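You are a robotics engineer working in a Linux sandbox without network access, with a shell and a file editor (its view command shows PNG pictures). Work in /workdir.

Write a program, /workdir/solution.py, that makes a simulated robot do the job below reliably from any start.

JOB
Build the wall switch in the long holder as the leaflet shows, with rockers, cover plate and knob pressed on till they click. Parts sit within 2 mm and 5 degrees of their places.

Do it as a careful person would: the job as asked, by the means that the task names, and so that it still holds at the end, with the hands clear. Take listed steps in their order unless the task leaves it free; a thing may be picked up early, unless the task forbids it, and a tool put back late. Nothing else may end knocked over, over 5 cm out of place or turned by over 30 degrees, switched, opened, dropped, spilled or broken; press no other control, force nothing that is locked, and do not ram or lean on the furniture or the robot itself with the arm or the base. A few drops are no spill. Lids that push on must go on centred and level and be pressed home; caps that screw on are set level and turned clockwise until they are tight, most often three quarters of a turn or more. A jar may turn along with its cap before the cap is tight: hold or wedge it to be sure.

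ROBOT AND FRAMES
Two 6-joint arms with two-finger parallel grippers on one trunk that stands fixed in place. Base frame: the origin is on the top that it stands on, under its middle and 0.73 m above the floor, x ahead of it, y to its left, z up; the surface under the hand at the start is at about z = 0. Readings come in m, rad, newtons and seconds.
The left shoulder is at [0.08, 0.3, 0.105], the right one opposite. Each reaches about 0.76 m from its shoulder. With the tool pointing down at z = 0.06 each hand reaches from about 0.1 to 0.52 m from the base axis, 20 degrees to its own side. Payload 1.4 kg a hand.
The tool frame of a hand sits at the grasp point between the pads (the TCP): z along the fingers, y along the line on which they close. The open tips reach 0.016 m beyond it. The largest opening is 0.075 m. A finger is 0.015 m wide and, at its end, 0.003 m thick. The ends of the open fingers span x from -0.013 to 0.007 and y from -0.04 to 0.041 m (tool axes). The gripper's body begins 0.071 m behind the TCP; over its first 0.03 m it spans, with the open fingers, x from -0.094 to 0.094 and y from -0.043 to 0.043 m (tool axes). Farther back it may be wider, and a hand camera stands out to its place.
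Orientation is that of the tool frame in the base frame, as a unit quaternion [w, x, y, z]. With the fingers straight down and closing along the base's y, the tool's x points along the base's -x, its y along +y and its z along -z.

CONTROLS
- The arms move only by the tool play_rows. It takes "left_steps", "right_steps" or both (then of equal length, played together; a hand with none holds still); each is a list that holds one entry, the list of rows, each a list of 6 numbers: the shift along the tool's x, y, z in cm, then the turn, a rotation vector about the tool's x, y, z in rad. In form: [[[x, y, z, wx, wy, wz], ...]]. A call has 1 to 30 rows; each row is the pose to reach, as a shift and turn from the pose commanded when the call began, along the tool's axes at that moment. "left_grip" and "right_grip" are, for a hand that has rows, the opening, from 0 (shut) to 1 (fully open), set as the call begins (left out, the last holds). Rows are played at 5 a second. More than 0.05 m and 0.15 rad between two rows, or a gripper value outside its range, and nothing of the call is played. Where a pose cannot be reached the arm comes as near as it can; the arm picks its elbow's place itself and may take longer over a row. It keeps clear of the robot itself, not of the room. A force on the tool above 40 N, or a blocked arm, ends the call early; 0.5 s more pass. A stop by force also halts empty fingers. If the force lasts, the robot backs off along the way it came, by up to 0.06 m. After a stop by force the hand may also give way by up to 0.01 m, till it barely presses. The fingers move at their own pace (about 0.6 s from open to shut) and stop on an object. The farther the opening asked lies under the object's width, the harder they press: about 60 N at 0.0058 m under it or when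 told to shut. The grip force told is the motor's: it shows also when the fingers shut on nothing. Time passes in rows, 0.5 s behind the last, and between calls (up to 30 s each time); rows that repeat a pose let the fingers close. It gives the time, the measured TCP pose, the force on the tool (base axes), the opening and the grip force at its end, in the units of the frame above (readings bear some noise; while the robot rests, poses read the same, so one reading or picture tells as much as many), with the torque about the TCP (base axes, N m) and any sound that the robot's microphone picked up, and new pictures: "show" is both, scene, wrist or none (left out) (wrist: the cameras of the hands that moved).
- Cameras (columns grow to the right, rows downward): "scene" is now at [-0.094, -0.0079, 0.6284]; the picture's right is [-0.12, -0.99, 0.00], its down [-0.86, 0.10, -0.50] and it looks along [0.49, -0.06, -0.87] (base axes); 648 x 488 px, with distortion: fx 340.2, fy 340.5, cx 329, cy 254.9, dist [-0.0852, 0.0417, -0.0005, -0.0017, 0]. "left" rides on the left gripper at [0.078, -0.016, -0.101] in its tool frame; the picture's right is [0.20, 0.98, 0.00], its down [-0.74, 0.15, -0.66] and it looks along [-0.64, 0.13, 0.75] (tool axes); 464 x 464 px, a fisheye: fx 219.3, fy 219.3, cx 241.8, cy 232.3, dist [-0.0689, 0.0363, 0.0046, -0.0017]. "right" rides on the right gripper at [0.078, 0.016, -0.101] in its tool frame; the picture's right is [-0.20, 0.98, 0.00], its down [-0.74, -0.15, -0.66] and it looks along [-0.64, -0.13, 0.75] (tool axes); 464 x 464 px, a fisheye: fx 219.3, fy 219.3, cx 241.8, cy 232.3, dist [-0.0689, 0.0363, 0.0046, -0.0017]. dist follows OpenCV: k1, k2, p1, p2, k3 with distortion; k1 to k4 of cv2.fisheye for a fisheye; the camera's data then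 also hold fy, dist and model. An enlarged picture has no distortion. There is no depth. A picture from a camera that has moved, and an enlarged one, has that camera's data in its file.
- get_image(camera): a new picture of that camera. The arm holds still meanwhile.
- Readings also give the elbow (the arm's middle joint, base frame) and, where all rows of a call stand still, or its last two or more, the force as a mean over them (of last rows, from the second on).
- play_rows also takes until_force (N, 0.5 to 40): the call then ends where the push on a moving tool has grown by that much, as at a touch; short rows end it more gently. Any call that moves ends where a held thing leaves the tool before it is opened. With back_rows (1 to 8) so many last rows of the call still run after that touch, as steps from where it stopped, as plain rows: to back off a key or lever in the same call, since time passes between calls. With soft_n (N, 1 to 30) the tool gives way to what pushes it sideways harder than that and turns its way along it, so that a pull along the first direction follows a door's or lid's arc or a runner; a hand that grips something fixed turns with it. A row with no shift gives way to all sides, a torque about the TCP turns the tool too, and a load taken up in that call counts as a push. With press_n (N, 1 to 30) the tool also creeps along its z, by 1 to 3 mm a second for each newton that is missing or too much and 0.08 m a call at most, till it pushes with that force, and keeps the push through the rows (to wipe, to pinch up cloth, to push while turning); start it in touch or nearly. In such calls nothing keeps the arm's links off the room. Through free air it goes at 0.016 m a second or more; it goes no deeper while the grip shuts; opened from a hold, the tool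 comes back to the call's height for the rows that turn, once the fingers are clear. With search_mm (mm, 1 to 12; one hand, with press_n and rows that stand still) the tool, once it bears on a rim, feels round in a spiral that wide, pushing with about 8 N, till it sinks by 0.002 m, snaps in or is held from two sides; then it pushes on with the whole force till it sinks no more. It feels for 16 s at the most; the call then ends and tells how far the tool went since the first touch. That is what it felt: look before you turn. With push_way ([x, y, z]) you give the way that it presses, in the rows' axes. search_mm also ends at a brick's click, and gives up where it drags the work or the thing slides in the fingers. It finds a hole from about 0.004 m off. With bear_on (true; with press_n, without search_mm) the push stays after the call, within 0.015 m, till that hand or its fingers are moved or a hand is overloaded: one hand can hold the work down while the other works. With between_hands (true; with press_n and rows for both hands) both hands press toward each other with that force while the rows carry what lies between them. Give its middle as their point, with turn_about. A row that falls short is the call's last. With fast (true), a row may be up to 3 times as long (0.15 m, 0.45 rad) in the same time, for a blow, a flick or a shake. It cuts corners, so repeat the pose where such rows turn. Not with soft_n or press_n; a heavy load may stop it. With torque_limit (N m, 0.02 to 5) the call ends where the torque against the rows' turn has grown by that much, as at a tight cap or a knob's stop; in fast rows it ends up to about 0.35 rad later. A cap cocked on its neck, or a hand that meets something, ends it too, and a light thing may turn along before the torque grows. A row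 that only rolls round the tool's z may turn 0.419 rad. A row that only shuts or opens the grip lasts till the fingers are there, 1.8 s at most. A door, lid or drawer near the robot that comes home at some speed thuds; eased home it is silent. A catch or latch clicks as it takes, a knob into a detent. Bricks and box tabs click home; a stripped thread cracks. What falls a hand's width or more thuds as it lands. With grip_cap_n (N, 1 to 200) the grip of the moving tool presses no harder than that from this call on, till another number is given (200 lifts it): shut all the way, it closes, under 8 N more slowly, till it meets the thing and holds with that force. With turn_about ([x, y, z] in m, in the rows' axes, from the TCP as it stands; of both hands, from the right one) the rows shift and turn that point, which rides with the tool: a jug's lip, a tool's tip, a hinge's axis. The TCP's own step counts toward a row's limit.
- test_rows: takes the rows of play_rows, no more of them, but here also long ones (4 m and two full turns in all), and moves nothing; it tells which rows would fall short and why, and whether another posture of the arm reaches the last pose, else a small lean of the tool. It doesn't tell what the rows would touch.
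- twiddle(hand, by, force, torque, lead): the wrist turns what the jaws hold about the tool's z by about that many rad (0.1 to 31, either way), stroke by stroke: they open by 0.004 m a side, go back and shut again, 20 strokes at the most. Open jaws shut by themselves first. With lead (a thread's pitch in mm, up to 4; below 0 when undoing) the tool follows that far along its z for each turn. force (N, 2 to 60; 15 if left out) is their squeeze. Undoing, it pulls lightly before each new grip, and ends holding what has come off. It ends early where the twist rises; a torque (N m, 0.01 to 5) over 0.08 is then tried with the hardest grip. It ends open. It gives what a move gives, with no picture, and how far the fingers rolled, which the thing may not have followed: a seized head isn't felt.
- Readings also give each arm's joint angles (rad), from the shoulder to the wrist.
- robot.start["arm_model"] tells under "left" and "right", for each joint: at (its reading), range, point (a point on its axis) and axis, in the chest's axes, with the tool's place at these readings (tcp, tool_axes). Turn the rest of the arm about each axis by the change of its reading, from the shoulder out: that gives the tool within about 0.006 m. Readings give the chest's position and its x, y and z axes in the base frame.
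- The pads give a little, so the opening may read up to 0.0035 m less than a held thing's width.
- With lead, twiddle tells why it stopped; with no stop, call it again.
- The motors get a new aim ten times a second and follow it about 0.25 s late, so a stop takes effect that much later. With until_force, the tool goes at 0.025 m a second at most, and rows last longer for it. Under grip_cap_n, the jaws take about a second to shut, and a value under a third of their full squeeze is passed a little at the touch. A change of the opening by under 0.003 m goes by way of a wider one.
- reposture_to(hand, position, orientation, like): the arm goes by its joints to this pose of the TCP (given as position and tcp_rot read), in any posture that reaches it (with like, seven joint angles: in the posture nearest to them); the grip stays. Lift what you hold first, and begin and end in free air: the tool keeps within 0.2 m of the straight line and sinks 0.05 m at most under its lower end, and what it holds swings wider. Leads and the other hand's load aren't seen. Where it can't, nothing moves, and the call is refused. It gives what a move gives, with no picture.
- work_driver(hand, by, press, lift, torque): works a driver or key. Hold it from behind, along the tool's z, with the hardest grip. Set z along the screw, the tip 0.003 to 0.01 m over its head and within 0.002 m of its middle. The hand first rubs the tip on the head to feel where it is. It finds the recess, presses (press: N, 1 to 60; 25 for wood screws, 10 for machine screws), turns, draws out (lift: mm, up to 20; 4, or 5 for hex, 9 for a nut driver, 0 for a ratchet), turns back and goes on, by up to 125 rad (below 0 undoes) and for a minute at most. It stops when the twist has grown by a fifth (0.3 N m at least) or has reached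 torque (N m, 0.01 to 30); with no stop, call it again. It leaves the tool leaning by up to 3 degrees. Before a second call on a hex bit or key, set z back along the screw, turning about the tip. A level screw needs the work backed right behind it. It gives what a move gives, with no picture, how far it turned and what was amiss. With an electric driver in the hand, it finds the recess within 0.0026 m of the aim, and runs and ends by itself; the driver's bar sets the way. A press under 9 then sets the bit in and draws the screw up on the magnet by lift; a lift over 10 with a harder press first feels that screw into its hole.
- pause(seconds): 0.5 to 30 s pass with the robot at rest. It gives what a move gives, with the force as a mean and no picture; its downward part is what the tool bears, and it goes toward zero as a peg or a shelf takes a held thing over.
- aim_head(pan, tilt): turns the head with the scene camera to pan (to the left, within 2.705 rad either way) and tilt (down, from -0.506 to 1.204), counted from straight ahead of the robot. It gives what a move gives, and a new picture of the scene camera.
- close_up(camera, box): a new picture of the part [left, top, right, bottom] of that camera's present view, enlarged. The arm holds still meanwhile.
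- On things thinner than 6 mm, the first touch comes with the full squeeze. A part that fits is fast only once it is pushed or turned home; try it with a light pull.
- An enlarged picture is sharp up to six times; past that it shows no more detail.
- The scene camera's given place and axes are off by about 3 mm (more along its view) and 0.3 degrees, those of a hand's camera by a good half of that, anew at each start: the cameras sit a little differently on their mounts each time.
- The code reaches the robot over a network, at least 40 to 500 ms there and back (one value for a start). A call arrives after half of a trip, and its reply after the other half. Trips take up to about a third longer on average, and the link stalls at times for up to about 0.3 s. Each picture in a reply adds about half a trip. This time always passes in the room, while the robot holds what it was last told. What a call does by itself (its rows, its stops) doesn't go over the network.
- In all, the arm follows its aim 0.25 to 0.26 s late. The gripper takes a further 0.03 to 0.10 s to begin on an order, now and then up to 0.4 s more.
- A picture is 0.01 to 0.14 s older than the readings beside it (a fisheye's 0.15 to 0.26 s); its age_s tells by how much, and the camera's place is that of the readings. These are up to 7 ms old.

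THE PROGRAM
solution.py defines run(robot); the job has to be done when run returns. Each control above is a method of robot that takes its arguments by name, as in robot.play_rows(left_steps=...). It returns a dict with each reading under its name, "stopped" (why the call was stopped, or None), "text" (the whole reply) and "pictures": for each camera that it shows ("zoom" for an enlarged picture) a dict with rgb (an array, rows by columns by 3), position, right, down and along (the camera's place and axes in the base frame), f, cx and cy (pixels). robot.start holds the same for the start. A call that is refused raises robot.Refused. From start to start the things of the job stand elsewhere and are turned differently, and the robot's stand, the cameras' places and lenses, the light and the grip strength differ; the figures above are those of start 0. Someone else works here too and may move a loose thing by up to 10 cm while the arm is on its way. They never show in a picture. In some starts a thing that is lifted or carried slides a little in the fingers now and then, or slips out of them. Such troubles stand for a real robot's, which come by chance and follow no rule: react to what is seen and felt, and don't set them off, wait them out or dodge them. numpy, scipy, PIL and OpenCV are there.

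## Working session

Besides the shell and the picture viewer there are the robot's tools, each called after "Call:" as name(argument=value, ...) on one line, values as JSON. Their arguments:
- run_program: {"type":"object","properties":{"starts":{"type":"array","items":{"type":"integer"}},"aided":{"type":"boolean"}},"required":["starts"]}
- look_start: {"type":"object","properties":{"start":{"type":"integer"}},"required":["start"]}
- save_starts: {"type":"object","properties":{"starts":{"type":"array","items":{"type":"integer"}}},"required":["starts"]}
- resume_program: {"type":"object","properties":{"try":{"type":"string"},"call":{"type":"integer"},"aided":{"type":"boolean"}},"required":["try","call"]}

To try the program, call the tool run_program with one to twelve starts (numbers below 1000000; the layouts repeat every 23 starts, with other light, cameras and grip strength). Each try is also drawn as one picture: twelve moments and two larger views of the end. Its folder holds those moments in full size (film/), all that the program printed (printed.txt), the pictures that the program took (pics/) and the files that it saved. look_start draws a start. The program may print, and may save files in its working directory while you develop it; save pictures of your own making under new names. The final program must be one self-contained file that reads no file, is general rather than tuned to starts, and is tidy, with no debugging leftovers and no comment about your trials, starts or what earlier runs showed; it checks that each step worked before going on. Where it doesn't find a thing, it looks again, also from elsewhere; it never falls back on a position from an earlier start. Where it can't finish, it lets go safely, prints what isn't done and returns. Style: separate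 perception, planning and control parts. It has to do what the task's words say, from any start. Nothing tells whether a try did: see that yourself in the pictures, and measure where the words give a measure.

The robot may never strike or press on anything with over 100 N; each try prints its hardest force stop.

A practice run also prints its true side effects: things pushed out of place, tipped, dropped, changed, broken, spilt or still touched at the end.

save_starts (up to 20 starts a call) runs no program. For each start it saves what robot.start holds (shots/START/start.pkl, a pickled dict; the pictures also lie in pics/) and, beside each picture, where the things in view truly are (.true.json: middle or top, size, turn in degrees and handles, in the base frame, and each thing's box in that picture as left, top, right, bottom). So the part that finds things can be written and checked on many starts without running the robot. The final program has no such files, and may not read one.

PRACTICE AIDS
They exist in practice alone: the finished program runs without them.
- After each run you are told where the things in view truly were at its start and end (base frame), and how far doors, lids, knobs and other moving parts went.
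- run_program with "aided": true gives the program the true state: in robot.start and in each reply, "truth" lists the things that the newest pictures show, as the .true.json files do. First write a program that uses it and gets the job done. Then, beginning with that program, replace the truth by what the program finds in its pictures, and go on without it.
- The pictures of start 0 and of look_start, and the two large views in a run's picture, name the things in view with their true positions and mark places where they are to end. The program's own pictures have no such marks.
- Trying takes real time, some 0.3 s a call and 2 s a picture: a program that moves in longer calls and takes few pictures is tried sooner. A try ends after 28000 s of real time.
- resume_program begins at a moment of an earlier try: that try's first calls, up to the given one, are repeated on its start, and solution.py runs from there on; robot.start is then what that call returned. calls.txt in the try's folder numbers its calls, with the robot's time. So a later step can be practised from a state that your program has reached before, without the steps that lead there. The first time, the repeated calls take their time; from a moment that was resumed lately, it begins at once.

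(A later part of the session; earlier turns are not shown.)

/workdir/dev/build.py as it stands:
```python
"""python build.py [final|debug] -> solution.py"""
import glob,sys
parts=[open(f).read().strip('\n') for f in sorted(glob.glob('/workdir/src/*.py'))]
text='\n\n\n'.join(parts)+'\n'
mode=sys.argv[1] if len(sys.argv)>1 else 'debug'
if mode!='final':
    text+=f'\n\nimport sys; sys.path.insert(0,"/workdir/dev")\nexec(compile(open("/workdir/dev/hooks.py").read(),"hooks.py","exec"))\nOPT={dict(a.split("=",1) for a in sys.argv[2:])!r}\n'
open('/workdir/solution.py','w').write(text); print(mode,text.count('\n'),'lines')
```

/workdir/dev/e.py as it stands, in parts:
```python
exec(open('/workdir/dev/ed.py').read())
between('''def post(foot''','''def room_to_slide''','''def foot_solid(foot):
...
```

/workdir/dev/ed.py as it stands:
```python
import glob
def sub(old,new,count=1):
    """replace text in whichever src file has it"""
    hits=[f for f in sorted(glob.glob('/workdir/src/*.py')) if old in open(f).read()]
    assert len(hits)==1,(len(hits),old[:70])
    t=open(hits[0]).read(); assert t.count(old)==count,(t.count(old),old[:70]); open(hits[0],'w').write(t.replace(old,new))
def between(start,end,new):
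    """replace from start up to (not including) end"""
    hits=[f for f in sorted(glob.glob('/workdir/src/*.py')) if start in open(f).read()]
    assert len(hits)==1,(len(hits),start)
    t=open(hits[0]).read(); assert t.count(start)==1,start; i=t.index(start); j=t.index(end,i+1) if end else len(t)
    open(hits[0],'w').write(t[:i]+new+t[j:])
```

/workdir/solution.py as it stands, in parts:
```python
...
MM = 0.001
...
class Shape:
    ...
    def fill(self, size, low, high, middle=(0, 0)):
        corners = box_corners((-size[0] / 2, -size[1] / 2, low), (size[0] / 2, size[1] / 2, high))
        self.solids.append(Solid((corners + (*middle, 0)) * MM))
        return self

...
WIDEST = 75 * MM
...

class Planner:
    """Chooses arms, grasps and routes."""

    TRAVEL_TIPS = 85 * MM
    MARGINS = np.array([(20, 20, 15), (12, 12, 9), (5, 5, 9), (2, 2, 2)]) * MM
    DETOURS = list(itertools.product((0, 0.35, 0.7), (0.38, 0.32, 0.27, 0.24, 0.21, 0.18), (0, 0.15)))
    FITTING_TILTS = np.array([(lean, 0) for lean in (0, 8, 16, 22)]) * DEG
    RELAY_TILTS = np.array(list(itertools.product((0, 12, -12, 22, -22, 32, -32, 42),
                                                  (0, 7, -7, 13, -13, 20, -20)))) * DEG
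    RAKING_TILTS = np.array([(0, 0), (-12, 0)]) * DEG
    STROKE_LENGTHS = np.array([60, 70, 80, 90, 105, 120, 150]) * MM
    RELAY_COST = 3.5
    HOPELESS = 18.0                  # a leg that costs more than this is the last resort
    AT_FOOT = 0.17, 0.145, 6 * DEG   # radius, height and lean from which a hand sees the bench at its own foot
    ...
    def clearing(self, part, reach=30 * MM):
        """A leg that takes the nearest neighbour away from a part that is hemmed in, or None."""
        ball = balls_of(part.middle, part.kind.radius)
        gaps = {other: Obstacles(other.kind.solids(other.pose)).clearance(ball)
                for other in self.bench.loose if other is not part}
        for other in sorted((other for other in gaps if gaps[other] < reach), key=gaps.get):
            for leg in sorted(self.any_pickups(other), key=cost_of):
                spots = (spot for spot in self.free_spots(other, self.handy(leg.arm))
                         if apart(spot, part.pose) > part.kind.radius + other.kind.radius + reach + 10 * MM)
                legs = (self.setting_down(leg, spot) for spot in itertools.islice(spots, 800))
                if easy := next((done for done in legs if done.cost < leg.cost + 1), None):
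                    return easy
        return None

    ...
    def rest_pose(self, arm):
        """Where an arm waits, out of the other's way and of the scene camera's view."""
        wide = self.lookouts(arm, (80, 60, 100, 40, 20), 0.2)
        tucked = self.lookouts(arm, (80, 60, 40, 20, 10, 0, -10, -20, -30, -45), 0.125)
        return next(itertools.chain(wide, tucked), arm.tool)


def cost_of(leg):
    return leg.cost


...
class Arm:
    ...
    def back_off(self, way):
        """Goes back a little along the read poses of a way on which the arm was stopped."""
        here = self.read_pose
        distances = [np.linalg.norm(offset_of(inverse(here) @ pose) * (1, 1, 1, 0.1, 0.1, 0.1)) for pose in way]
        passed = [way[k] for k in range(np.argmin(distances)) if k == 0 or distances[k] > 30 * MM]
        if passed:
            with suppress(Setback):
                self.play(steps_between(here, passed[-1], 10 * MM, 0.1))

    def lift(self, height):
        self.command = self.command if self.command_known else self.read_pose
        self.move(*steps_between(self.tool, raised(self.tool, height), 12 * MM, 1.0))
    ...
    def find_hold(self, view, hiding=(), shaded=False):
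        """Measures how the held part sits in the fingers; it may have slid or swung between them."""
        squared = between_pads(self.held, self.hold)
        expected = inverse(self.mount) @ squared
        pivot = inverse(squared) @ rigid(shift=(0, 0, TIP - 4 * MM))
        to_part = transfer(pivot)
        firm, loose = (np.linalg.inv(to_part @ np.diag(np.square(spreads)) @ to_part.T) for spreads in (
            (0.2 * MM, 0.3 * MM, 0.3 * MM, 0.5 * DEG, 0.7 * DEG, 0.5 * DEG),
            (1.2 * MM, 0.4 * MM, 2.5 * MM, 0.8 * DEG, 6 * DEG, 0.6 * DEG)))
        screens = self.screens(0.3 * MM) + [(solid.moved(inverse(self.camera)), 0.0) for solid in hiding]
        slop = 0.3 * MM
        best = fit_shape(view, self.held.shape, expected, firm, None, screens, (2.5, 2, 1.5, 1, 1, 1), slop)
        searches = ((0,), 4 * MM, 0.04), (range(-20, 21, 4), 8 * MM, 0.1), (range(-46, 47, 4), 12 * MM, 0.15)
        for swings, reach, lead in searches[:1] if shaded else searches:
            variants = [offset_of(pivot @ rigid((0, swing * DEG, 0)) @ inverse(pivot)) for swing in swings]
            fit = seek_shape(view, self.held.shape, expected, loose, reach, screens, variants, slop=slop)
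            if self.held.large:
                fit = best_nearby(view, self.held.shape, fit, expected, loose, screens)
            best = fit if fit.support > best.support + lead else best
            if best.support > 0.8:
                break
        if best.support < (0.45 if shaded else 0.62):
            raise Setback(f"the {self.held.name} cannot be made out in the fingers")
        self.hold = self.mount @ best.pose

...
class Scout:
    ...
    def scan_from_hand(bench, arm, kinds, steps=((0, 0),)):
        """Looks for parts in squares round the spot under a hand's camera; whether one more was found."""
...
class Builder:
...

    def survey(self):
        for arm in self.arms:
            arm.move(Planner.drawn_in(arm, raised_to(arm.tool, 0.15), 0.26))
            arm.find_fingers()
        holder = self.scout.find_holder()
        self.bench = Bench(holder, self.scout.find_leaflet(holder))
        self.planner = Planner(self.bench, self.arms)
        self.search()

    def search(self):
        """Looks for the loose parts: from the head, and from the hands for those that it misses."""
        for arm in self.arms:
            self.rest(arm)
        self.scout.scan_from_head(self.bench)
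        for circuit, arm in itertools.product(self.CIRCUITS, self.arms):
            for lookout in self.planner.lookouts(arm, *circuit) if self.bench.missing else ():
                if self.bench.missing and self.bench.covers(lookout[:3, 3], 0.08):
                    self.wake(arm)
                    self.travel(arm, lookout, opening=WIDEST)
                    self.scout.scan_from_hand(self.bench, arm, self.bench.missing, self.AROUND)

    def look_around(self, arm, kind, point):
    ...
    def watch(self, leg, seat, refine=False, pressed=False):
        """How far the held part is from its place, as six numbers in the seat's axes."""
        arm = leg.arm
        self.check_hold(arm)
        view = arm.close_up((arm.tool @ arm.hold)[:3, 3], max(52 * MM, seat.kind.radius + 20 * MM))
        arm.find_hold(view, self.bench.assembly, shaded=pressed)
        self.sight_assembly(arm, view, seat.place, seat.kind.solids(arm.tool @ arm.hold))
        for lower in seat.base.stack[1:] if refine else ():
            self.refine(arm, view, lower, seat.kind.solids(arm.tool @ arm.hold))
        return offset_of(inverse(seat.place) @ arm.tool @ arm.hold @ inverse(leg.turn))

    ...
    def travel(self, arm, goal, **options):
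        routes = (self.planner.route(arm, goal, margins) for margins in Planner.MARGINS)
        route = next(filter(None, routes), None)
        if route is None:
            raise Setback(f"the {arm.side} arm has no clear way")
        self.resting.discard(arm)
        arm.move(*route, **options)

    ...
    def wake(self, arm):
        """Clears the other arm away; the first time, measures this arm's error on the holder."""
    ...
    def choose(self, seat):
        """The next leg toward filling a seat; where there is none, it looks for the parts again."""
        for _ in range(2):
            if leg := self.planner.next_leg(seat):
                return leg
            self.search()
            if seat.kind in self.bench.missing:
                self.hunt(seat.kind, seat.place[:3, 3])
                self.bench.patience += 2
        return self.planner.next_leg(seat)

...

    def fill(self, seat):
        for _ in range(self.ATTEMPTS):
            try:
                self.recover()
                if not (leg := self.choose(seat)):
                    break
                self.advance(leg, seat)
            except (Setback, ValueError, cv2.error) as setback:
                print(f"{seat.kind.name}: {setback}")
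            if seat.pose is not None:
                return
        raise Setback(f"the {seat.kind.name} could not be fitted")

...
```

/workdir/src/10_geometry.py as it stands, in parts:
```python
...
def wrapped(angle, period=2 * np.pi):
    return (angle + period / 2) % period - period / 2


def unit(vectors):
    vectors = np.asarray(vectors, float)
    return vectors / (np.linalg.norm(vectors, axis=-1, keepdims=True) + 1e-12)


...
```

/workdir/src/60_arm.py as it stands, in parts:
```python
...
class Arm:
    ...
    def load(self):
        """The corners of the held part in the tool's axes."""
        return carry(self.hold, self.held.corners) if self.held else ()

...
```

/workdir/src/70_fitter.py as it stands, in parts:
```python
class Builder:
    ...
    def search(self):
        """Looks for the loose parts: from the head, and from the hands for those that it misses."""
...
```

View /workdir/dev/m.png

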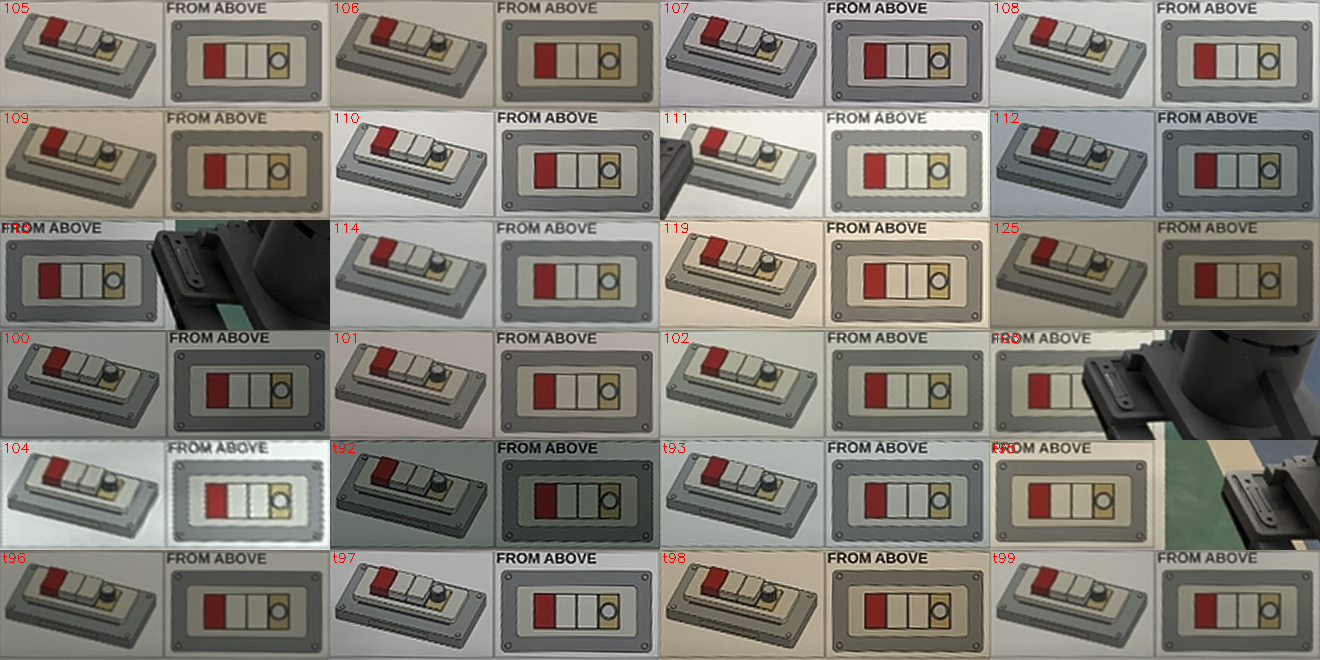

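```bash
cd /workdir && for r in 034_start113 026_start103 026_start95; do grep " leaflet \| holder " runs/$r/log.txt | head -2; done; python - <<'E'
import pickle,numpy as np
L=pickle.load(open('/workdir/dev/layouts.pkl','rb'))
for s in (113,103,95): l=L[s%23]; print(s,(np.linalg.inv(l['holder'])@l['leaf'])[:2,3]*1000)
E
cat > dev/t62.py <<'E'
import pickle,numpy as np,glob,re
L=pickle.load(open('/workdir/dev/layouts.pkl','rb'))
for f in sorted(glob.glob('/workdir/runs/02[356]_*/log.txt')+glob.glob('/workdir/runs/03[4-9]_*/log.txt')):
    s=int(re.search(r'start(\d+)',f)[1]); m=re.search(r' leaflet \[(.*?)\]',open(f).read())
    if not m: continue
    v=np.array(m[1].split(),float); l=L[s%23]; t=(np.linalg.inv(l['holder'])@l['leaf'])[:2,3]*1000
    if np.abs(v[:2]-t).max()>8: print(f,v,t)
E
python dev/t62.py
```

```text
6 5.2 holder [ 313.79 -105.9   -90.12]
7 5.2 leaflet [ 24.75 156.91   4.82] [0.74, 0.53, 0.65, 0.66]
6 6.6 holder [ 321.01 -104.68  -89.99]
7 6.6 leaflet [ 71.71 199.96  -2.77] [np.float64(0.74), np.float64(0.45), np.float64(0.67), np.float64(0.68)]
6 5.5 holder [310.7   -9.12 -90.28]
7 5.5 leaflet [ 58.1  178.79   2.18] [np.float64(0.7), np.float64(0.43), np.float64(0.62), np.float64(0.62)]
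113 [ 26.34896654 155.82400115]
103 [ 71.56691125 197.81559631]
95 [ 57.93536177 178.11177767]
```

```bash
cd /workdir && cat src/00_head.py src/10_geometry.py src/20_shape.py src/30_view.py
```

```text
"""Builds the wall switch in its holder, in the order that the leaflet shows.

The file has five parts: geometry, the kit's shapes, perception, planning and control.
Every part is located by fitting its edges to camera pictures.  The arms' own readings
are a few degrees off, so each hand is steered by what its camera sees.
Lengths are in metres unless a name or a docstring says millimetres; angles are in radians.
"""
import functools
import itertools
import re
from contextlib import contextmanager, suppress
from dataclasses import astuple, dataclass, field, replace

import cv2
import numpy as np
from scipy import fft
from scipy.spatial import ConvexHull, KDTree
from scipy.spatial.distance import cdist
from scipy.spatial.transform import Rotation

MM = 0.001
DEG = np.pi / 180
UP = np.array([0.0, 0.0, 1.0])
HANDS = ("left", "right")


class Setback(Exception):
    """A step did not work out and may be tried again."""
# ======================================================================================
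# Geometry
# ======================================================================================

def rigid(turn=(0, 0, 0), shift=(0, 0, 0)):
    """A 4 x 4 pose from a rotation (vector or matrix) and a position."""
    turn = np.asarray(turn, float)
    pose = np.eye(4)
    pose[:3, :3] = turn if turn.ndim == 2 else cv2.Rodrigues(turn)[0]
    pose[:3, 3] = shift
    return pose


def flat(x=0.0, y=0.0, z=0.0, yaw=0.0):
    """A level pose."""
    return rigid((0, 0, yaw), (x, y, z))


def inverse(pose):
    return rigid(pose[:3, :3].T, -pose[:3, :3].T @ pose[:3, 3])


def carry(pose, points):
    """Points given in a pose's axes, in the axes that the pose is given in."""
    return np.asarray(points, float) @ pose[:3, :3].T + pose[:3, 3]


def turn_of(pose):
    return Rotation.from_matrix(pose[:3, :3]).as_rotvec()


def offset_of(pose):
    """Shift and rotation vector of a pose, as six numbers."""
    return np.concatenate([pose[:3, 3], turn_of(pose)])


def nudged(pose, offset):
    """A pose moved by six numbers along and about its own axes."""
    return pose @ rigid(offset[3:], offset[:3])


def raised(pose, height):
    return flat(z=height) @ pose


def raised_to(pose, level):
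    return raised(pose, max(0.0, level - pose[2, 3]))


def yaw_of(pose):
    return np.arctan2(pose[1, 0], pose[0, 0])


def tilt_of(pose):
    return np.arccos(np.clip(pose[2, 2], -1, 1))


def apart(first, second):
    """Level distance between two poses."""
    return np.linalg.norm(first[:2, 3] - second[:2, 3])


def wrapped(angle, period=2 * np.pi):
    return (angle + period / 2) % period - period / 2


def unit(vectors):
    vectors = np.asarray(vectors, float)
    return vectors / (np.linalg.norm(vectors, axis=-1, keepdims=True) + 1e-12)


def swung(start, end):
    """The least turn that takes one direction to another, as a pose."""
    axis = np.cross(start, end)
    return rigid(unit(axis) * np.arctan2(np.linalg.norm(axis), np.dot(start, end)))


def steps_between(first, last, length, angle):
    """Evenly spaced poses after the first up to the last, no farther apart than given."""
    turn = turn_of(inverse(first) @ last)
    shift = last[:3, 3] - first[:3, 3]
    count = max(1, int(np.ceil(max(np.linalg.norm(shift) / length, np.linalg.norm(turn) / angle))))
    return [rigid(first[:3, :3] @ rigid(turn * k / count)[:3, :3], first[:3, 3] + shift * k / count)
            for k in range(1, count + 1)]


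def path_through(poses, length):
    """Poses that lead straight from each of these to the next, no farther apart than a length."""
    return [poses[0], *(step for pair in itertools.pairwise(poses) for step in steps_between(*pair, length, 1.0))]


def box_corners(low, high):
    return np.array(list(itertools.product(*zip(low, high))), float)


class Solid:
    """A convex body, kept as its corners and its bounding planes."""

    def __init__(self, corners, planes=None):
        self.corners = np.asarray(corners, float)
        if planes is None:
            planes = np.unique(ConvexHull(self.corners).equations.round(7), axis=0)
        self.planes = planes

    def moved(self, pose):
        return Solid(carry(pose, self.corners), self.planes @ inverse(pose))

    def grown(self, margin):
        return Solid(self.corners, self.planes - (0, 0, 0, margin))

    def hides(self, eye, points, margin=0.0):
        """Which of the points the body, grown by a margin, hides from the eye."""
        at_eye = self.planes[:, :3] @ eye + self.planes[:, 3] - margin
        rate = (points - eye) @ self.planes[:, :3].T
        crossing = -at_eye / np.where(np.abs(rate) < 1e-12, 1e-12, rate)
        enter = np.where(rate <= -1e-12, crossing, 0.0).max(axis=1)
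        leave = np.where(rate > -1e-12, crossing, 1.0).min(axis=1)
        return np.maximum(enter, 0.0) < np.minimum(leave, 1.0)


def balls_of(points, radius):
    """Points with a radius as a fourth column."""
    return np.insert(np.asarray(points, float).reshape(-1, 3), 3, radius, axis=1)


class Obstacles:
    """Several solids, measured against in one go."""

    def __init__(self, solids):
        self.planes = np.concatenate([solid.planes for solid in solids])
        self.starts = np.cumsum([0] + [len(solid.planes) for solid in solids[:-1]])

    def clearance(self, balls):
        """A lower bound of the least gap between the balls and the solids."""
        gaps = np.maximum.reduceat(self.planes[:, :3] @ balls[:, :3].T + self.planes[:, 3:], self.starts)
        return (gaps.min(axis=0) - balls[:, 3]).min()
# ======================================================================================
# The kit's shapes
# ======================================================================================

class Shape:
    """A thing's edges as sample points, and the solids that it fills.  Drawn in millimetres.

    A sample has a place, a direction, the normals of the two faces that meet there, the
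    radius that rounds them off, a weight and, inside a pocket, the mouth it is seen through.
    """

    NO_MOUTH = (0, 0, 0, 0, 0)
    play = 0.3 * MM    # how far an edge may lie from where it is drawn

    def __init__(self, pitch):
        self.pitch = pitch
        self.rows = []
        self.solids = []
        self._table = None

    def sample(self, place, direction, first, second, radius=0.0, weight=1.0, mouth=NO_MOUTH):
        first, second = unit(first), unit(second)
        axis = np.asarray(place, float) - radius * (first + second) / (1 + first @ second)
        self.rows.append([*axis * MM, *unit(direction), *first, *second, radius * MM, weight,
                          *np.multiply(mouth, MM)])

    def line(self, start, end, first=UP, second=UP, **style):
        start, end = np.asarray(start, float), np.asarray(end, float)
        count = self.count(np.linalg.norm(end - start))
        for share in (np.arange(count) + 0.5) / count:
            self.sample(start + share * (end - start), end - start, first, second, **style)
        return self

    def count(self, length):
        return max(1, int(round(length / self.pitch)))

    def outline(self, size, z, middle=(0, 0), trim=0.5, face=1, wall=0, **style):
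        """Four sides of a level rectangle; face: up or down; wall: outward, inward or none."""
        for axis, sign in itertools.product((0, 1), (-1, 1)):
            out, along = sign * np.eye(3)[axis], np.eye(3)[1 - axis]
            centre = np.array([*middle, z]) + out * size[axis] / 2
            half = along * (size[1 - axis] / 2 - trim)
            first = face * UP if face else wall * out
            self.line(centre - half, centre + half, first, wall * out if wall else first, **style)
        return self

    def circle(self, diameter, z, middle=(0, 0), slopes=(0, 0), **style):
        """A level circle; the slopes tell by how many degrees its two faces look outward rather than up."""
        for angle in np.linspace(0, 2 * np.pi, self.count(np.pi * diameter), endpoint=False):
            out = np.array([np.cos(angle), np.sin(angle), 0.0])
            self.sample(np.array([*middle, z]) + out * diameter / 2, np.cross(UP, out),
                        *(np.cos(slope * DEG) * UP + np.sin(slope * DEG) * out for slope in slopes), **style)
        return self

    def posts(self, size, low, high, corner):
        """The four upright, rounded edges of a block."""
        for sx, sy in itertools.product((-1, 1), repeat=2):
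            x, y = sx * size[0] / 2, sy * size[1] / 2
            self.line((x, y, low + 0.5), (x, y, high - 0.5), (sx, 0, 0), (0, sy, 0), radius=corner)
        return self

    def fill(self, size, low, high, middle=(0, 0)):
        corners = box_corners((-size[0] / 2, -size[1] / 2, low), (size[0] / 2, size[1] / 2, high))
        self.solids.append(Solid((corners + (*middle, 0)) * MM))
        return self

    def block(self, size, height, corner, bevel):
        self.outline(size, height, trim=corner, wall=1, radius=bevel)
        self.outline(size, 0, trim=corner, face=-1, wall=1, radius=bevel, weight=0.5)
        return self.posts(size, 0, height, corner)

    def pocket(self, size, top, floor, middle=(0, 0), bevel=0.0, floor_weight=0.3):
        mouth = (*middle, top, size[0] / 2, size[1] / 2)
        self.outline(size, top, middle, trim=1.0, wall=-1, radius=bevel)
        return self.outline(size, floor, middle, trim=1.0, face=0, wall=-1, weight=floor_weight, mouth=mouth)

    @property
    def table(self):
        if self._table is None:
            self._table = np.array(self.rows)
        return self._table

    def seen_from(self, eye):
        """Places, directions and weights of the samples; the weight is 0 where one can't be seen."""
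        table = self.table
        axis, direction, first, second = (table[:, k:k + 3] for k in (0, 3, 6, 9))
        radius, weight, mouth = table[:, 12], table[:, 13], table[:, 14:]
        ray = unit(eye - axis)
        facing = ((first * ray).sum(1) > 0.02).astype(int) + ((second * ray).sum(1) > 0.02)
        crest = unit(first + second)
        rim = unit(np.cross(direction, ray))
        rim *= np.sign((rim * crest).sum(1))[:, None]
        places = axis + radius[:, None] * np.where(facing[:, None] == 2, crest, rim)
        soft = (facing == 2) & (radius > 0.9 * MM)
        at_mouth = places + ray * ((mouth[:, 2] - places[:, 2]) / np.maximum(ray[:, 2], 1e-3))[:, None]
        sunk = (mouth[:, 3] > 0) & ((np.abs(at_mouth[:, :2] - mouth[:, :2]) > mouth[:, 3:]).any(1) | (ray[:, 2] < 0))
        slant = np.linalg.norm(np.cross(direction, ray), axis=1)
        return places, direction, weight * slant * ((facing > 0) & ~soft & ~sunk)


class Group:
    """Several shapes at fixed poses, seen as one; they may hide each other."""

    def __init__(self, members, play=Shape.play):
        self.members, self.play = list(members), play
        self.owned = [[solid.moved(pose) for solid in shape.solids] for shape, pose in self.members]
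        self.solids = [solid for solids in self.owned for solid in solids]

    def seen_from(self, eye):
        parts = []
        for index, (shape, pose) in enumerate(self.members):
            places, directions, weights = shape.seen_from(carry(inverse(pose), eye))
            places = carry(pose, places)
            for other, solids in enumerate(self.owned):
                for solid in solids if other != index else ():
                    weights = weights * ~solid.hides(eye, places, 0.1 * MM)
            parts.append((places, directions @ pose[:3, :3].T, weights))
        return tuple(np.concatenate(column) for column in zip(*parts))
# ======================================================================================
# Perception
# ======================================================================================

class View:
    """One picture with its lens and the camera's pose."""

    def __init__(self, picture):
        self.rgb = np.ascontiguousarray(picture["rgb"])
        self.height, self.width = self.rgb.shape[:2]
        left, _, right = np.linalg.svd(np.array([picture[k] for k in ("right", "down", "along")], float).T)
        self.pose = rigid(left @ right, picture["position"])
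        self.focal = np.array([picture["f"], picture.get("fy", picture["f"])], float)
        self.centre = np.array([picture["cx"], picture["cy"]], float)
        self.model = picture.get("model")
        self.dist = picture.get("dist")
        self.tone = cv2.GaussianBlur(self.rgb.astype(np.float32), (0, 0), 0.7)

    def pixels(self, points):
        """Where points given in the camera's axes show."""
        points = np.asarray(points, float)
        side, depth = points[..., :2], points[..., 2:]
        if self.model == "fisheye":
            angle = np.arctan2(np.linalg.norm(side, axis=-1, keepdims=True), depth)
            bend = sum(k * np.minimum(angle, 1.5) ** (2 * n + 2) for n, k in enumerate(self.dist))
            plane = unit(side) * angle * (1 + bend)
        else:
            plane = side / np.maximum(depth, 1e-3)
            if self.dist is not None:
                k1, k2, p1, p2, k3 = self.dist
                x, y = plane[..., :1], plane[..., 1:]
                r2 = np.minimum(x * x + y * y, 4.0)
                plane = plane * (1 + k1 * r2 + k2 * r2 ** 2 + k3 * r2 ** 3) + np.concatenate(
                    [2 * p1 * x * y + p2 * (r2 + 2 * x * x), p1 * (r2 + 2 * y * y) + 2 * p2 * x * y], -1)
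        return plane * self.focal + self.centre

    def shows(self, pixels, border=2.0):
        """Which of these pixel positions lie in the picture."""
        size = np.array([self.width - 1, self.height - 1])
        inside = ((pixels >= border) & (pixels <= size - border)).all(axis=-1)
        if self.model == "fisheye":
            inside &= np.linalg.norm(pixels - self.centre, axis=-1) < self.width / 2 - border
        return inside

    @staticmethod
    def lookup(image, pixels):
        """The image's values at a two-dimensional array of pixel positions."""
        return cv2.remap(image, pixels.astype(np.float32), None, cv2.INTER_LINEAR,
                         borderMode=cv2.BORDER_REPLICATE)

    def edges_across(self, pixels, normals, reach):
        """Offsets and strengths of the edges met along each normal within a reach in pixels."""
        steps = np.arange(-reach - 2, reach + 3)
        line = pixels[:, None] + steps[None, :, None] * normals[:, None]
        aside = 1.5 * (normals[:, ::-1] * (1, -1))[:, None]
        before, on, after = (self.lookup(self.tone, line + k * aside) for k in (-1, 0, 1))
        profile = (before + on + after) / 3
        slope = np.linalg.norm(profile[:, 2:] - profile[:, :-2], axis=2) / 2
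        level = profile[:, 2:-2] + 30
        contrast = np.linalg.norm((profile[:, 3:-1] - profile[:, 1:-3]) / level, axis=2) / 2
        askew = np.linalg.norm((after - before)[:, 2:-2] / level, axis=2) / 3
        low, mid, high = slope[:, :-2], slope[:, 1:-1], slope[:, 2:]
        peak = (mid > low) & (mid >= high) & self.shows(line[:, 2:-2], 1.0)
        offsets = steps[2:-2] + 0.5 * (high - low) / np.maximum(2 * mid - low - high, 1e-6) * peak
        return offsets, np.maximum(contrast - 1.2 * askew - 0.006, 0) * peak


@dataclass
class Trace:
    """The samples of a shape that a view shows."""
    index: np.ndarray
    places: np.ndarray
    weights: np.ndarray
    pixels: np.ndarray
    normals: np.ndarray
    share: float


@dataclass
class Fit:
    """A shape's pose in the camera's axes, how sure it is, and how well the picture bears it out."""
    pose: np.ndarray
    information: np.ndarray
    support: float = 0.0    # the share of its shown edges that the picture has too
    share: float = 0.0      # the share of its edges that is shown
    extent: float = 0.0     # the weight of its shown samples


def trace(view, shape, pose, screens=()):
    """Projects a shape at a pose in the camera's axes; screens are (solid, margin) in those axes."""
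    places, directions, weights = shape.seen_from(inverse(pose)[:3, 3])
    index = np.flatnonzero(weights > 0)
    points = carry(pose, places[index])
    pixels = view.pixels(points)
    keep = view.shows(pixels) & (points[:, 2] > 0.01)
    for solid, margin in screens:
        keep &= ~solid.hides(np.zeros(3), points, margin)
    index, points, pixels = index[keep], points[keep], pixels[keep]
    along = unit(view.pixels(points + 0.2 * MM * directions[index] @ pose[:3, :3].T) - pixels)
    return Trace(index, places[index], weights[index], pixels, along[:, ::-1] * (1, -1),
                 weights[index].sum() / max(weights.sum(), 1e-9))


def sensitivity(view, pose, traced):
    """How each sample moves along its normal, in pixels, with the six offsets of the pose."""
    points = carry(pose, traced.places)
    step = 0.01 * MM
    pull = np.stack([((view.pixels(points + step * axis) - traced.pixels) * traced.normals).sum(1) / step
                     for axis in pose[:3, :3].T], axis=1)
    return np.hstack([pull, np.cross(traced.places, pull)])


def match_edges(view, traced, blur):
    """For each sample the offset to the edge that it most likely belongs to, and the belief in it."""
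    offsets, strengths = view.edges_across(traced.pixels, traced.normals, int(2.5 * blur + 1.5))
    likeness = strengths * np.exp(-0.5 * (offsets / blur) ** 2)
    total = likeness.sum(1)
    return (likeness * offsets).sum(1) / (total + 1e-9), total / (total + 0.012)


def fit_shape(view, shape, expected, sureness, start=None, screens=(), blurs=(4, 3, 2, 1.5, 1.2, 1, 1, 1), slop=0.0):
    """Fits a shape's edges to a picture, given an expected pose and that pose's information matrix.

    The slop is how much larger or smaller the thing may look without being any nearer or farther.
    """
    pose = expected if start is None else start
    information = np.zeros((6, 6))
    for blur in blurs:
        traced = trace(view, shape, pose, screens)
        if len(traced.index) < 8:
            return Fit(pose, np.zeros((6, 6)))
        misses, belief = match_edges(view, traced, blur)
        rates = sensitivity(view, pose, traced)
        weights = traced.weights * belief / (2.0 * blur) ** 2
        spokes = traced.places - traced.places.mean(axis=0)
        swell = slop * (rates[:, :3] * spokes).sum(1) / np.linalg.norm(spokes, axis=1).mean()
        weighted = weights[:, None] * (rates - np.outer(swell, (weights * swell) @ rates) / (1 + weights @ swell ** 2))
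        information = weighted.T @ rates
        drift = offset_of(inverse(expected) @ pose)
        pose = nudged(pose, np.linalg.solve(information + sureness, weighted.T @ misses - sureness @ drift))
    traced = trace(view, shape, pose, screens)
    extent = traced.weights.sum()
    support = edge_hits(view, traced, pose, shape.play) @ traced.weights / extent if len(traced.index) >= 8 else 0.0
    return Fit(pose, information, support, traced.share, extent)


def edge_hits(view, traced, pose, play=Shape.play):
    """For each sample, from 0 to 1, how clearly the picture has an edge right there."""
    offsets, strengths = view.edges_across(traced.pixels, traced.normals, 3)
    slack = np.clip(play * view.focal[0] / np.linalg.norm(carry(pose, traced.places), axis=1), 1.0, 2.5)
    return np.minimum((strengths * (np.abs(offsets) < slack[:, None])).max(axis=1) / 0.012, 1.0)


def sureness_of(shift, height, tilt, yaw):
    """The information matrix of a pose with these spreads."""
    return np.diag(1.0 / np.array([shift, shift, height, tilt, tilt, yaw]) ** 2)


def edge_field(tone, spread=1.0):
    """Edge directions as complex numbers of doubled angle, near 1 in size on a clear edge."""
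    gx = cv2.Sobel(tone, cv2.CV_32F, 1, 0, scale=1 / 8) / (tone + 30)
    gy = cv2.Sobel(tone, cv2.CV_32F, 0, 1, scale=1 / 8) / (tone + 30)
    xx, yy, xy = (gx * gx).sum(2), (gy * gy).sum(2), (gx * gy).sum(2)
    energy = xx + yy
    level = 0.5 * energy + 0.5 * cv2.dilate(energy, np.ones((3, 3), np.uint8)) + 0.03 ** 2
    return (cv2.GaussianBlur((xx - yy) / level, (0, 0), spread)
            + 1j * cv2.GaussianBlur(2 * xy / level, (0, 0), spread)).astype(np.complex64)


class Matcher:
    """Slides edge templates over an edge field."""

    def __init__(self, edges, margin):
        self.size = tuple(fft.next_fast_len(n + margin) for n in edges.shape)
        self.spectrum = fft.fft2(edges, self.size)

    def scores(self, pixels, normals, weights):
        """The template's score for each shift, as rows by columns; negative shifts wrap round."""
        template = np.zeros(self.size, np.complex64)
        columns, rows = np.rint(pixels).astype(int).T
        np.add.at(template, (rows % self.size[0], columns % self.size[1]),
                  weights / weights.sum() * (normals[:, 0] + 1j * normals[:, 1]) ** 2)
        return fft.ifft2(self.spectrum * np.conj(fft.fft2(template))).real


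def peaks_of(scores, count, radius, least):
    """(score, row, column) of the best local maxima."""
    scores = np.ascontiguousarray(scores, np.float32)
    tops = (scores >= cv2.dilate(scores, np.ones((2 * radius + 1,) * 2, np.uint8))) & (scores > least)
    return sorted(((scores[r, c], r, c) for r, c in zip(*np.nonzero(tops))), reverse=True)[:count]


def seek_shape(view, shape, expected, sureness, reach, screens=(), variants=((0,) * 6,), tries=3, slop=0.0):
    """Fits a shape that may lie up to a reach aside from where it is expected."""
    distance = np.linalg.norm(expected[:3, 3])
    scale = view.focal[0] / distance
    shrink = int(np.clip(round(0.7 * MM * scale), 1, 4))
    span = int(reach * scale / shrink) + 1
    tone = cv2.resize(view.tone, None, fx=1 / shrink, fy=1 / shrink, interpolation=cv2.INTER_AREA)
    matcher = Matcher(edge_field(tone), 2 * span)
    shifts = np.arange(-span, span + 1)
    guesses = []
    for variant in variants:
        pose = nudged(expected, variant)
        traced = trace(view, shape, pose, screens)
        if len(traced.index) < 8:
            continue
        scores = matcher.scores((traced.pixels + 0.5) / shrink - 0.5, traced.normals, traced.weights)
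        middle = carry(pose, np.average(traced.places, axis=0, weights=traced.weights))
        rates = np.stack([view.pixels(middle + MM * axis) - view.pixels(middle) for axis in np.eye(3)], 1) / MM
        for score, row, column in peaks_of(scores[np.ix_(shifts, shifts)], 2, 2, 0.02):
            move = np.linalg.pinv(rates) @ (shrink * shifts[[column, row]])
            guesses.append((score, rigid(shift=move) @ pose))
    guesses.sort(key=lambda guess: -guess[0])
    blurs = (1.8 * shrink, 1.5 * shrink, 1.2 * shrink, max(shrink, 1.2), max(0.7 * shrink, 1.2), 1.2, 1, 1, 1)
    fits = [fit_shape(view, shape, expected, sureness, start, screens, blurs, slop)
            for start in [pose for _, pose in guesses[:tries]] + [expected]]
    return max(fits, key=lambda fit: fit.support * min(1.0, fit.extent / max(fits[-1].extent, 1.0) + 0.2))


def best_nearby(view, shape, fit, expected, sureness, screens):
    """A fit, or a clearly better one next to it: among parallel edges it may have caught on the wrong ones."""
    while 0.4 < fit.support < 0.9:
        starts = [fit.pose @ rigid(shift=step * axis) for axis in np.eye(3) for step in (-3.5 * MM, 3.5 * MM)]
        rival = max((fit_shape(view, shape, expected, sureness, start, screens, (3, 2.5, 2, 1.5, 1.2, 1, 1))
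                     for start in starts), key=lambda rival: rival.support)
        if rival.support < fit.support + 0.05:
            break
        fit = rival
    return fit
```

```bash
cd /workdir && sed -n 58,200p src/40_detect.py; cat src/45_estimate.py src/50_kinematics.py
```

```text
    def guesses(self, kind, count, least):
        """Level poses at which a kind's top face may lie, the likeliest first."""
        eye, face = self.view.pose[:3, 3], kind.face_mm * MM
        places, directions, weights = kind.shape.seen_from(100 * UP)
        top = (weights > 0.2) & (np.abs(places[:, 2] - face) < 3.5 * MM)
        growth = (eye[2] - self.HEIGHT) / (eye[2] - face)
        yaws = [0.0] if kind.round else np.arange(0, np.pi, 2.2 * self.cell / kind.radius)
        rows, columns = self.shown.shape
        best, best_yaw = np.zeros((rows, columns), np.float32), np.zeros((rows, columns))
        for yaw in yaws:
            turn = flat(yaw=yaw)[:2, :2].T
            scores = self.matcher.scores(places[top, :2] @ turn * growth / self.cell,
                                         unit(directions[top, 1::-1] * (1, -1)) @ turn, weights[top])
            better = scores[:rows, :columns] > best
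            best[better], best_yaw[better] = scores[:rows, :columns][better], yaw
        return [flat(*(eye[:2] + (self.grid[r, c] - eye[:2]) / growth), 0, best_yaw[r, c])
                for _, r, c in peaks_of(best * self.shown, count, 3, least)]


def find_parts(view, kinds, middle, half, screens=(), least=0.7):
    """What a picture shows standing on the bench within a square; a part that suits two kinds is listed as both."""
    to_camera = inverse(view.pose)
    tops, found = {}, []
    for kind in kinds:
        cell = 2 * MM if kind.large else 0.9 * MM
        if cell not in tops:
            tops[cell] = TopView(view, middle, half, cell)
        guesses = [to_camera @ guess for guess in tops[cell].guesses(kind, 40, 0.07)]
        guesses = [guess for guess in guesses if colour_fits(view, kind, guess)][:25 if kind.large else 10]
        for guess in guesses:
            blur = max(1.5, 1.2 * cell * view.focal[0] / np.linalg.norm(guess[:3, 3]))
            fit = fit_shape(view, kind.shape, guess, LYING, screens=screens, blurs=np.geomspace(blur, 0.9, 6))
            if fit.support > least and fit.share > 0.75 and colour_fits(view, kind, fit.pose):
                found.append(Sighting(kind, grounded(view, fit.pose), fit.support * fit.share ** 0.3))
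    return [part for kind in kinds for part in distinct(other for other in found if other.kind is kind)]


def overlap(first, second):
    """Whether two sightings claim the same spot."""
    return any((np.abs(carry(inverse(a.pose), b.pose[:3, 3])[:2]) < a.kind.size[:2] / 2 + 3 * MM).all()
               for a, b in ((first, second), (second, first)))


def same_spot(first, second):
    return apart(first.pose, second.pose) < 10 * MM


def merit_of(sighting):
    return sighting.merit


def distinct(sightings, worth=lambda sighting: sighting.support + 4 * sighting.kind.upright.radius):
    """Of sightings that claim the same spot, keeps the best; the best come first."""
    kept = []
    for sighting in sorted(sightings, key=worth, reverse=True):
        if not any(overlap(sighting, other) for other in kept):
            kept.append(sighting)
    return kept
def transfer(pose):
    """The matrix that restates six small offsets, given in a pose's axes, in the axes it is given in."""
    turn = pose[:3, :3]
    return np.block([[turn, np.cross(pose[:3, 3], turn.T).T], [np.zeros((3, 3)), turn]])


def spread_of(shift, height, tilt, yaw):
    """The covariance of a pose with these spreads."""
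    return np.diag(np.array([shift, shift, height, tilt, tilt, yaw]) ** 2)


class ReadingError:
    """A Kalman filter for how far a hand truly lies from where its motors read it.

    Each joint has a lasting offset, one that changes with the posture and one that changes
    with every move; a last shift stands for the scene camera's own error.
    """

    SPREADS = np.concatenate([[0.02, 0.02, 0.03, 0.05, 0.05, 0.05], [0.005, 0.006, 0.008, 0.012, 0.012, 0.012],
                              [0.001, 0.001, 0.001, 0.003, 0.003, 0.004], [0.003, 0.003, 0.002]])
    TRAVELS = np.repeat([np.inf, 1.5, 0.02, np.inf], [6, 6, 6, 3])

    def __init__(self, linkage, angles):
        self.linkage, self.angles = linkage, angles
        self.state = np.zeros(len(self.SPREADS))
        self.covariance = np.diag(self.SPREADS ** 2)
        shift = self.effect(angles)[:3]
        gain = self.covariance @ shift.T @ np.linalg.inv(shift @ self.covariance @ shift.T + np.eye(3) * 0.007 ** 2)
        self.covariance -= gain @ shift @ self.covariance

    def effect(self, angles):
        rates = self.linkage.rates(angles)
        tool = self.linkage.forward(angles)[0]
        return np.hstack([rates, rates, rates, np.vstack([tool[:3, :3].T, np.zeros((3, 3))])])

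    def offset(self, angles):
        """The true tool pose's offset from the read one."""
        return self.effect(angles) @ (self.state * self.fading(angles))

    def as_read(self, tool):
        """What the motors will read when the tool truly has this pose."""
        angles = self.linkage.angles_for(nudged(tool, -self.offset(self.angles)))
        return tool @ inverse(nudged(np.eye(4), self.offset(self.angles if angles is None else angles)))

    def fading(self, angles):
        return np.exp(-np.linalg.norm(angles - self.angles) / self.TRAVELS)

    def follow(self, angles):
        fading = self.fading(angles) * np.exp(-0.003 / self.TRAVELS)
        self.state *= fading
        self.covariance = self.covariance * np.outer(fading, fading) + np.diag(self.SPREADS ** 2 * (1 - fading ** 2))
        self.angles = angles

    def loosen(self):
        """Allows for the give of the joints under a push."""
        self.covariance += np.diag((4 * self.SPREADS * (self.TRAVELS < 0.1)) ** 2)

    def spread_at(self, tool_in_thing):
        """How unsure the hand's pose makes a thing's seen pose, in the thing's axes."""
        effect = transfer(tool_in_thing) @ self.effect(self.angles)
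        return effect @ self.covariance @ effect.T

    def correct(self, tool_in_thing, surprise, before, after):
        """Takes in that a thing was seen off by a surprise, whose spread fell from before to after."""
        gain = self.covariance @ (transfer(tool_in_thing) @ self.effect(self.angles)).T @ np.linalg.inv(before)
        self.state -= gain @ surprise
        self.covariance -= gain @ (before - after) @ gain.T
# ======================================================================================
# Planning
# ======================================================================================

def downward(x, y, z, heading):
    """A tool pose with the fingers straight down and the camera's side toward a heading."""
    return flat(x, y, z, heading) @ rigid((np.pi, 0, 0))


class Linkage:
    """An arm's kinematics: a turning foot, three pitch joints, a wrist swing and a roll."""

    JOINTS = [0, 1, 3, 4, 5, 6]
    MOTOR_OFFSET = 0.068    # the middle of the swing joint's motor stands out so far from the wrist

    def __init__(self, model, chest):
        self.rest = np.array(model["at"])[self.JOINTS]
        self.limits = np.array(model["range"])[self.JOINTS]
        self.points = carry(chest, np.array(model["point"])[self.JOINTS])
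        self.axes = unit(np.array(model["axis"])[self.JOINTS]) @ chest[:3, :3].T
        axes = Rotation.from_matrix(np.array(model["tool_axes"])).as_matrix()
        tools = [chest @ rigid(turn, model["tcp"]) for turn in (axes, axes.T)]
        self.tool = max(tools, key=lambda tool: abs(tool[:3, 2] @ self.axes[5]))
        self.foot, shoulder, elbow, knuckle = self.points[:4]
        wrist = self.points[5] + self.axes[5] * ((self.points[4] - self.points[5]) @ self.axes[5])
        self.wrist_in_tool = carry(inverse(self.tool), wrist)
        self.points[4] = wrist + self.MOTOR_OFFSET * unit(self.points[4] - wrist)
        self.shoulder = np.array([np.linalg.norm((shoulder - self.foot)[:2]), shoulder[2]])
        self.lengths = np.linalg.norm(np.diff([shoulder, elbow, knuckle, wrist], axis=0), axis=1)
        self.side = np.sign(self.axes[0, 2])
        self.zero = np.zeros(6)
        self.zero = self.rest - self.angles_for(self.tool)

    def forward(self, angles):
        """The tool's pose, and a point on and the direction of each joint's axis."""
        motion, points, axes = np.eye(4), [], []
        for point, axis, change in zip(self.points, self.axes, angles - self.rest):
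            points.append(carry(motion, point))
            axes.append(motion[:3, :3] @ axis)
            turn = rigid(axis * change)[:3, :3]
            motion = motion @ rigid(turn, point - turn @ point)
        return motion @ self.tool, np.array(points), np.array(axes)

    def rates(self, angles):
        """How the tool moves, along and about its own axes, with each joint."""
        tool, points, axes = self.forward(angles)
        return np.vstack([(np.cross(axes, tool[:3, 3] - points) @ tool[:3, :3]).T, (axes @ tool[:3, :3]).T])

    def angles_for(self, tool):
        """The elbow-up joint angles for a tool pose, or None where the arm is too short."""
        wrist = carry(tool, self.wrist_in_tool)
        out = wrist - self.foot
        bearing = np.arctan2(out[1], out[0])
        x_axis, _, z_axis = (flat(yaw=-bearing) @ tool)[:3, :3].T
        pitch = np.pi + np.arctan2(-z_axis[0], -z_axis[2])
        swing_axis = np.array([np.cos(pitch), 0, -np.sin(pitch)])
        roll = np.arctan2(np.linalg.det([swing_axis, x_axis, z_axis]), swing_axis @ x_axis)
        upper, fore, neck = self.lengths
        span = (np.hypot(*out[:2]), wrist[2]) - self.shoulder - neck * np.array([np.sin(pitch), np.cos(pitch)])
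        cosine = (span @ span - upper ** 2 - fore ** 2) / (2 * upper * fore)
        if abs(cosine) > 1:
            return None
        bend = np.arccos(cosine)
        lean = np.arctan2(*span) - np.arctan2(fore * np.sin(bend), upper + fore * cosine)
        return self.zero + (self.side * bearing, lean, bend, pitch - lean - bend,
                            -self.side * np.arcsin(z_axis[1]), self.side * roll)

    def slack(self, tool):
        """How far the tightest joint stays from its end, or the elbow from straight; negative if beyond."""
        angles = self.angles_for(tool)
        if angles is None:
            return -1.0
        return min((angles - self.limits[:, 0]).min(), (self.limits[:, 1] - angles).min(),
                   0.5 * (angles[2] - self.zero[2] - 0.2))

    def eased(self, tool):
        """A tool pose, leant in or out as little as keeps the joints off their ends."""
        axis = np.cross(UP, unit((tool[:3, 3] - self.foot) * (1, 1, 0)))
        leant = (rigid(rigid(axis * lean * DEG)[:3, :3] @ tool[:3, :3], tool[:3, 3])
                 for lean in sorted(range(-45, 46), key=abs))
        return next((pose for pose in leant if self.slack(pose) > 0.005), tool)
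```

```bash
cd /workdir && python - <<'E'
exec(open('dev/ed.py').read())
sub('''    def survey(self):
        for arm in self.arms:
''','''    def survey(self):
        """Finds what stands fixed: the fingers in their cameras' pictures, the holder and the leaflet."""
        for arm in self.arms:
''')
sub('''        self.planner = Planner(self.bench, self.arms)
        self.search()
''','''        self.planner = Planner(self.bench, self.arms)
''')
sub('''                    self.wake(arm)
                    self.travel(arm, lookout, opening=WIDEST)
                    self.scout.scan_from_hand(self.bench, arm, self.bench.missing, self.AROUND)
''','''                    with suppress(Setback):
                        self.wake(arm)
                        self.travel(arm, lookout, opening=WIDEST)
                        self.scout.scan_from_hand(self.bench, arm, self.bench.missing, self.AROUND)
''')
sub('''        """The next leg toward filling a seat; where there is none, it looks for the parts again."""
''','''        """The next leg toward filling a seat; where there is none, it looks for the loose parts."""
''')
sub('''        """Measures how the held part sits in the fingers; it may have slid or swung between them."""
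''','''        """Measures how the held part sits in the fingers; it may have slid or swung between them.

        A part that is shaded by its seat shows less of itself, and is sought only near where it was.
        """
''')
sub('''        """How far the held part is from its place, as six numbers in the seat's axes."""
''','''        """How far the held part is from its place, as six numbers in the seat's axes.

        With refine, the parts under it are measured anew; pressed tells that it is down in its seat.
        """
''')
sub('''        """A leg that takes the nearest neighbour away from a part that is hemmed in, or None."""
''','''        """A leg that takes the nearest neighbour within a reach away from a part that is hemmed in, or None."""
''')
sub('''    def fill(self, seat):
        for _''','''    def fill(self, seat):
        """Runs errands till a seat has its part."""
        for _''')
sub('''        self._table = None

    def sample''','''
    def sample''')
sub('''    @property
    def table(self):
        if self._table is None:
            self._table = np.array(self.rows)
        return self._table
''','''    @functools.cached_property
    def table(self):
        return np.array(self.rows)
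''')
sub('''        return next(itertools.chain(wide, tucked), arm.tool)


def cost_of(leg):
    return leg.cost
''','''        return next(itertools.chain(wide, tucked), arm.tool)
''')
sub('''class Planner:
''','''def cost_of(option):
    return option.cost


class Planner:
''')
sub('''    TRAVEL_TIPS = 85 * MM
    MARGINS =''','''    TRAVEL_TIPS = 85 * MM
    # The room that a route keeps to the arm itself, the stand and the rest: the wished-for first.
    MARGINS =''')
sub('''    DETOURS = list(''','''    # For a route's stations: the share swung toward the front, the wrist's radius and the least height.
    DETOURS = list(''')
E
cat > dev/unused.py <<'E'
import ast,collections,re
t=open('/workdir/solution.py').read(); tree=ast.parse(t)
uses=collections.Counter()
for n in ast.walk(tree):
    if isinstance(n,ast.Name) and isinstance(n.ctx,ast.Load): uses[n.id]+=1
    if isinstance(n,ast.Attribute) and isinstance(n.ctx,ast.Load): uses[n.attr]+=1
for n in ast.walk(tree):
    names=[]
    if isinstance(n,(ast.FunctionDef,ast.ClassDef)): names=[n.name]
    if isinstance(n,ast.Name) and isinstance(n.ctx,ast.Store): names=[n.id]
    if isinstance(n,ast.Attribute) and isinstance(n.ctx,ast.Store): names=[n.attr]
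    if isinstance(n,ast.alias): names=[n.asname or n.name]
    for x in names:
        if not uses[x] and not x.startswith('_'): print('unused',x,n.lineno)
    if isinstance(n,ast.FunctionDef):
        loads={m.id for m in ast.walk(n) if isinstance(m,ast.Name) and isinstance(m.ctx,ast.Load)}
        for m in ast.walk(n):
            x=m.id if isinstance(m,ast.Name) and isinstance(m.ctx,ast.Store) else m.arg if isinstance(m,ast.arg) else None
            if x and x not in loads and x not in('_','self'): print('local',n.name,x)
for i,l in enumerate(t.split('\n')):
    if len(l)>120 or l!=l.rstrip(): print('long',i+1)
E
python dev/build.py final && python dev/unused.py; grep -n -i "start\b\|trial\|debug\|earlier\|layout" solution.py | grep "#\|\"\"\""
```

```text
final 2502 lines
unused wrapped 93
unused run 2493
unused warmth 375
```

```bash
cd /workdir && python - <<'E'
exec(open('dev/ed.py').read())
between("def wrapped(","def unit(","")
E
cp -r src snap/s10; python dev/build.py debug
```

```text
debug 2503 lines
```

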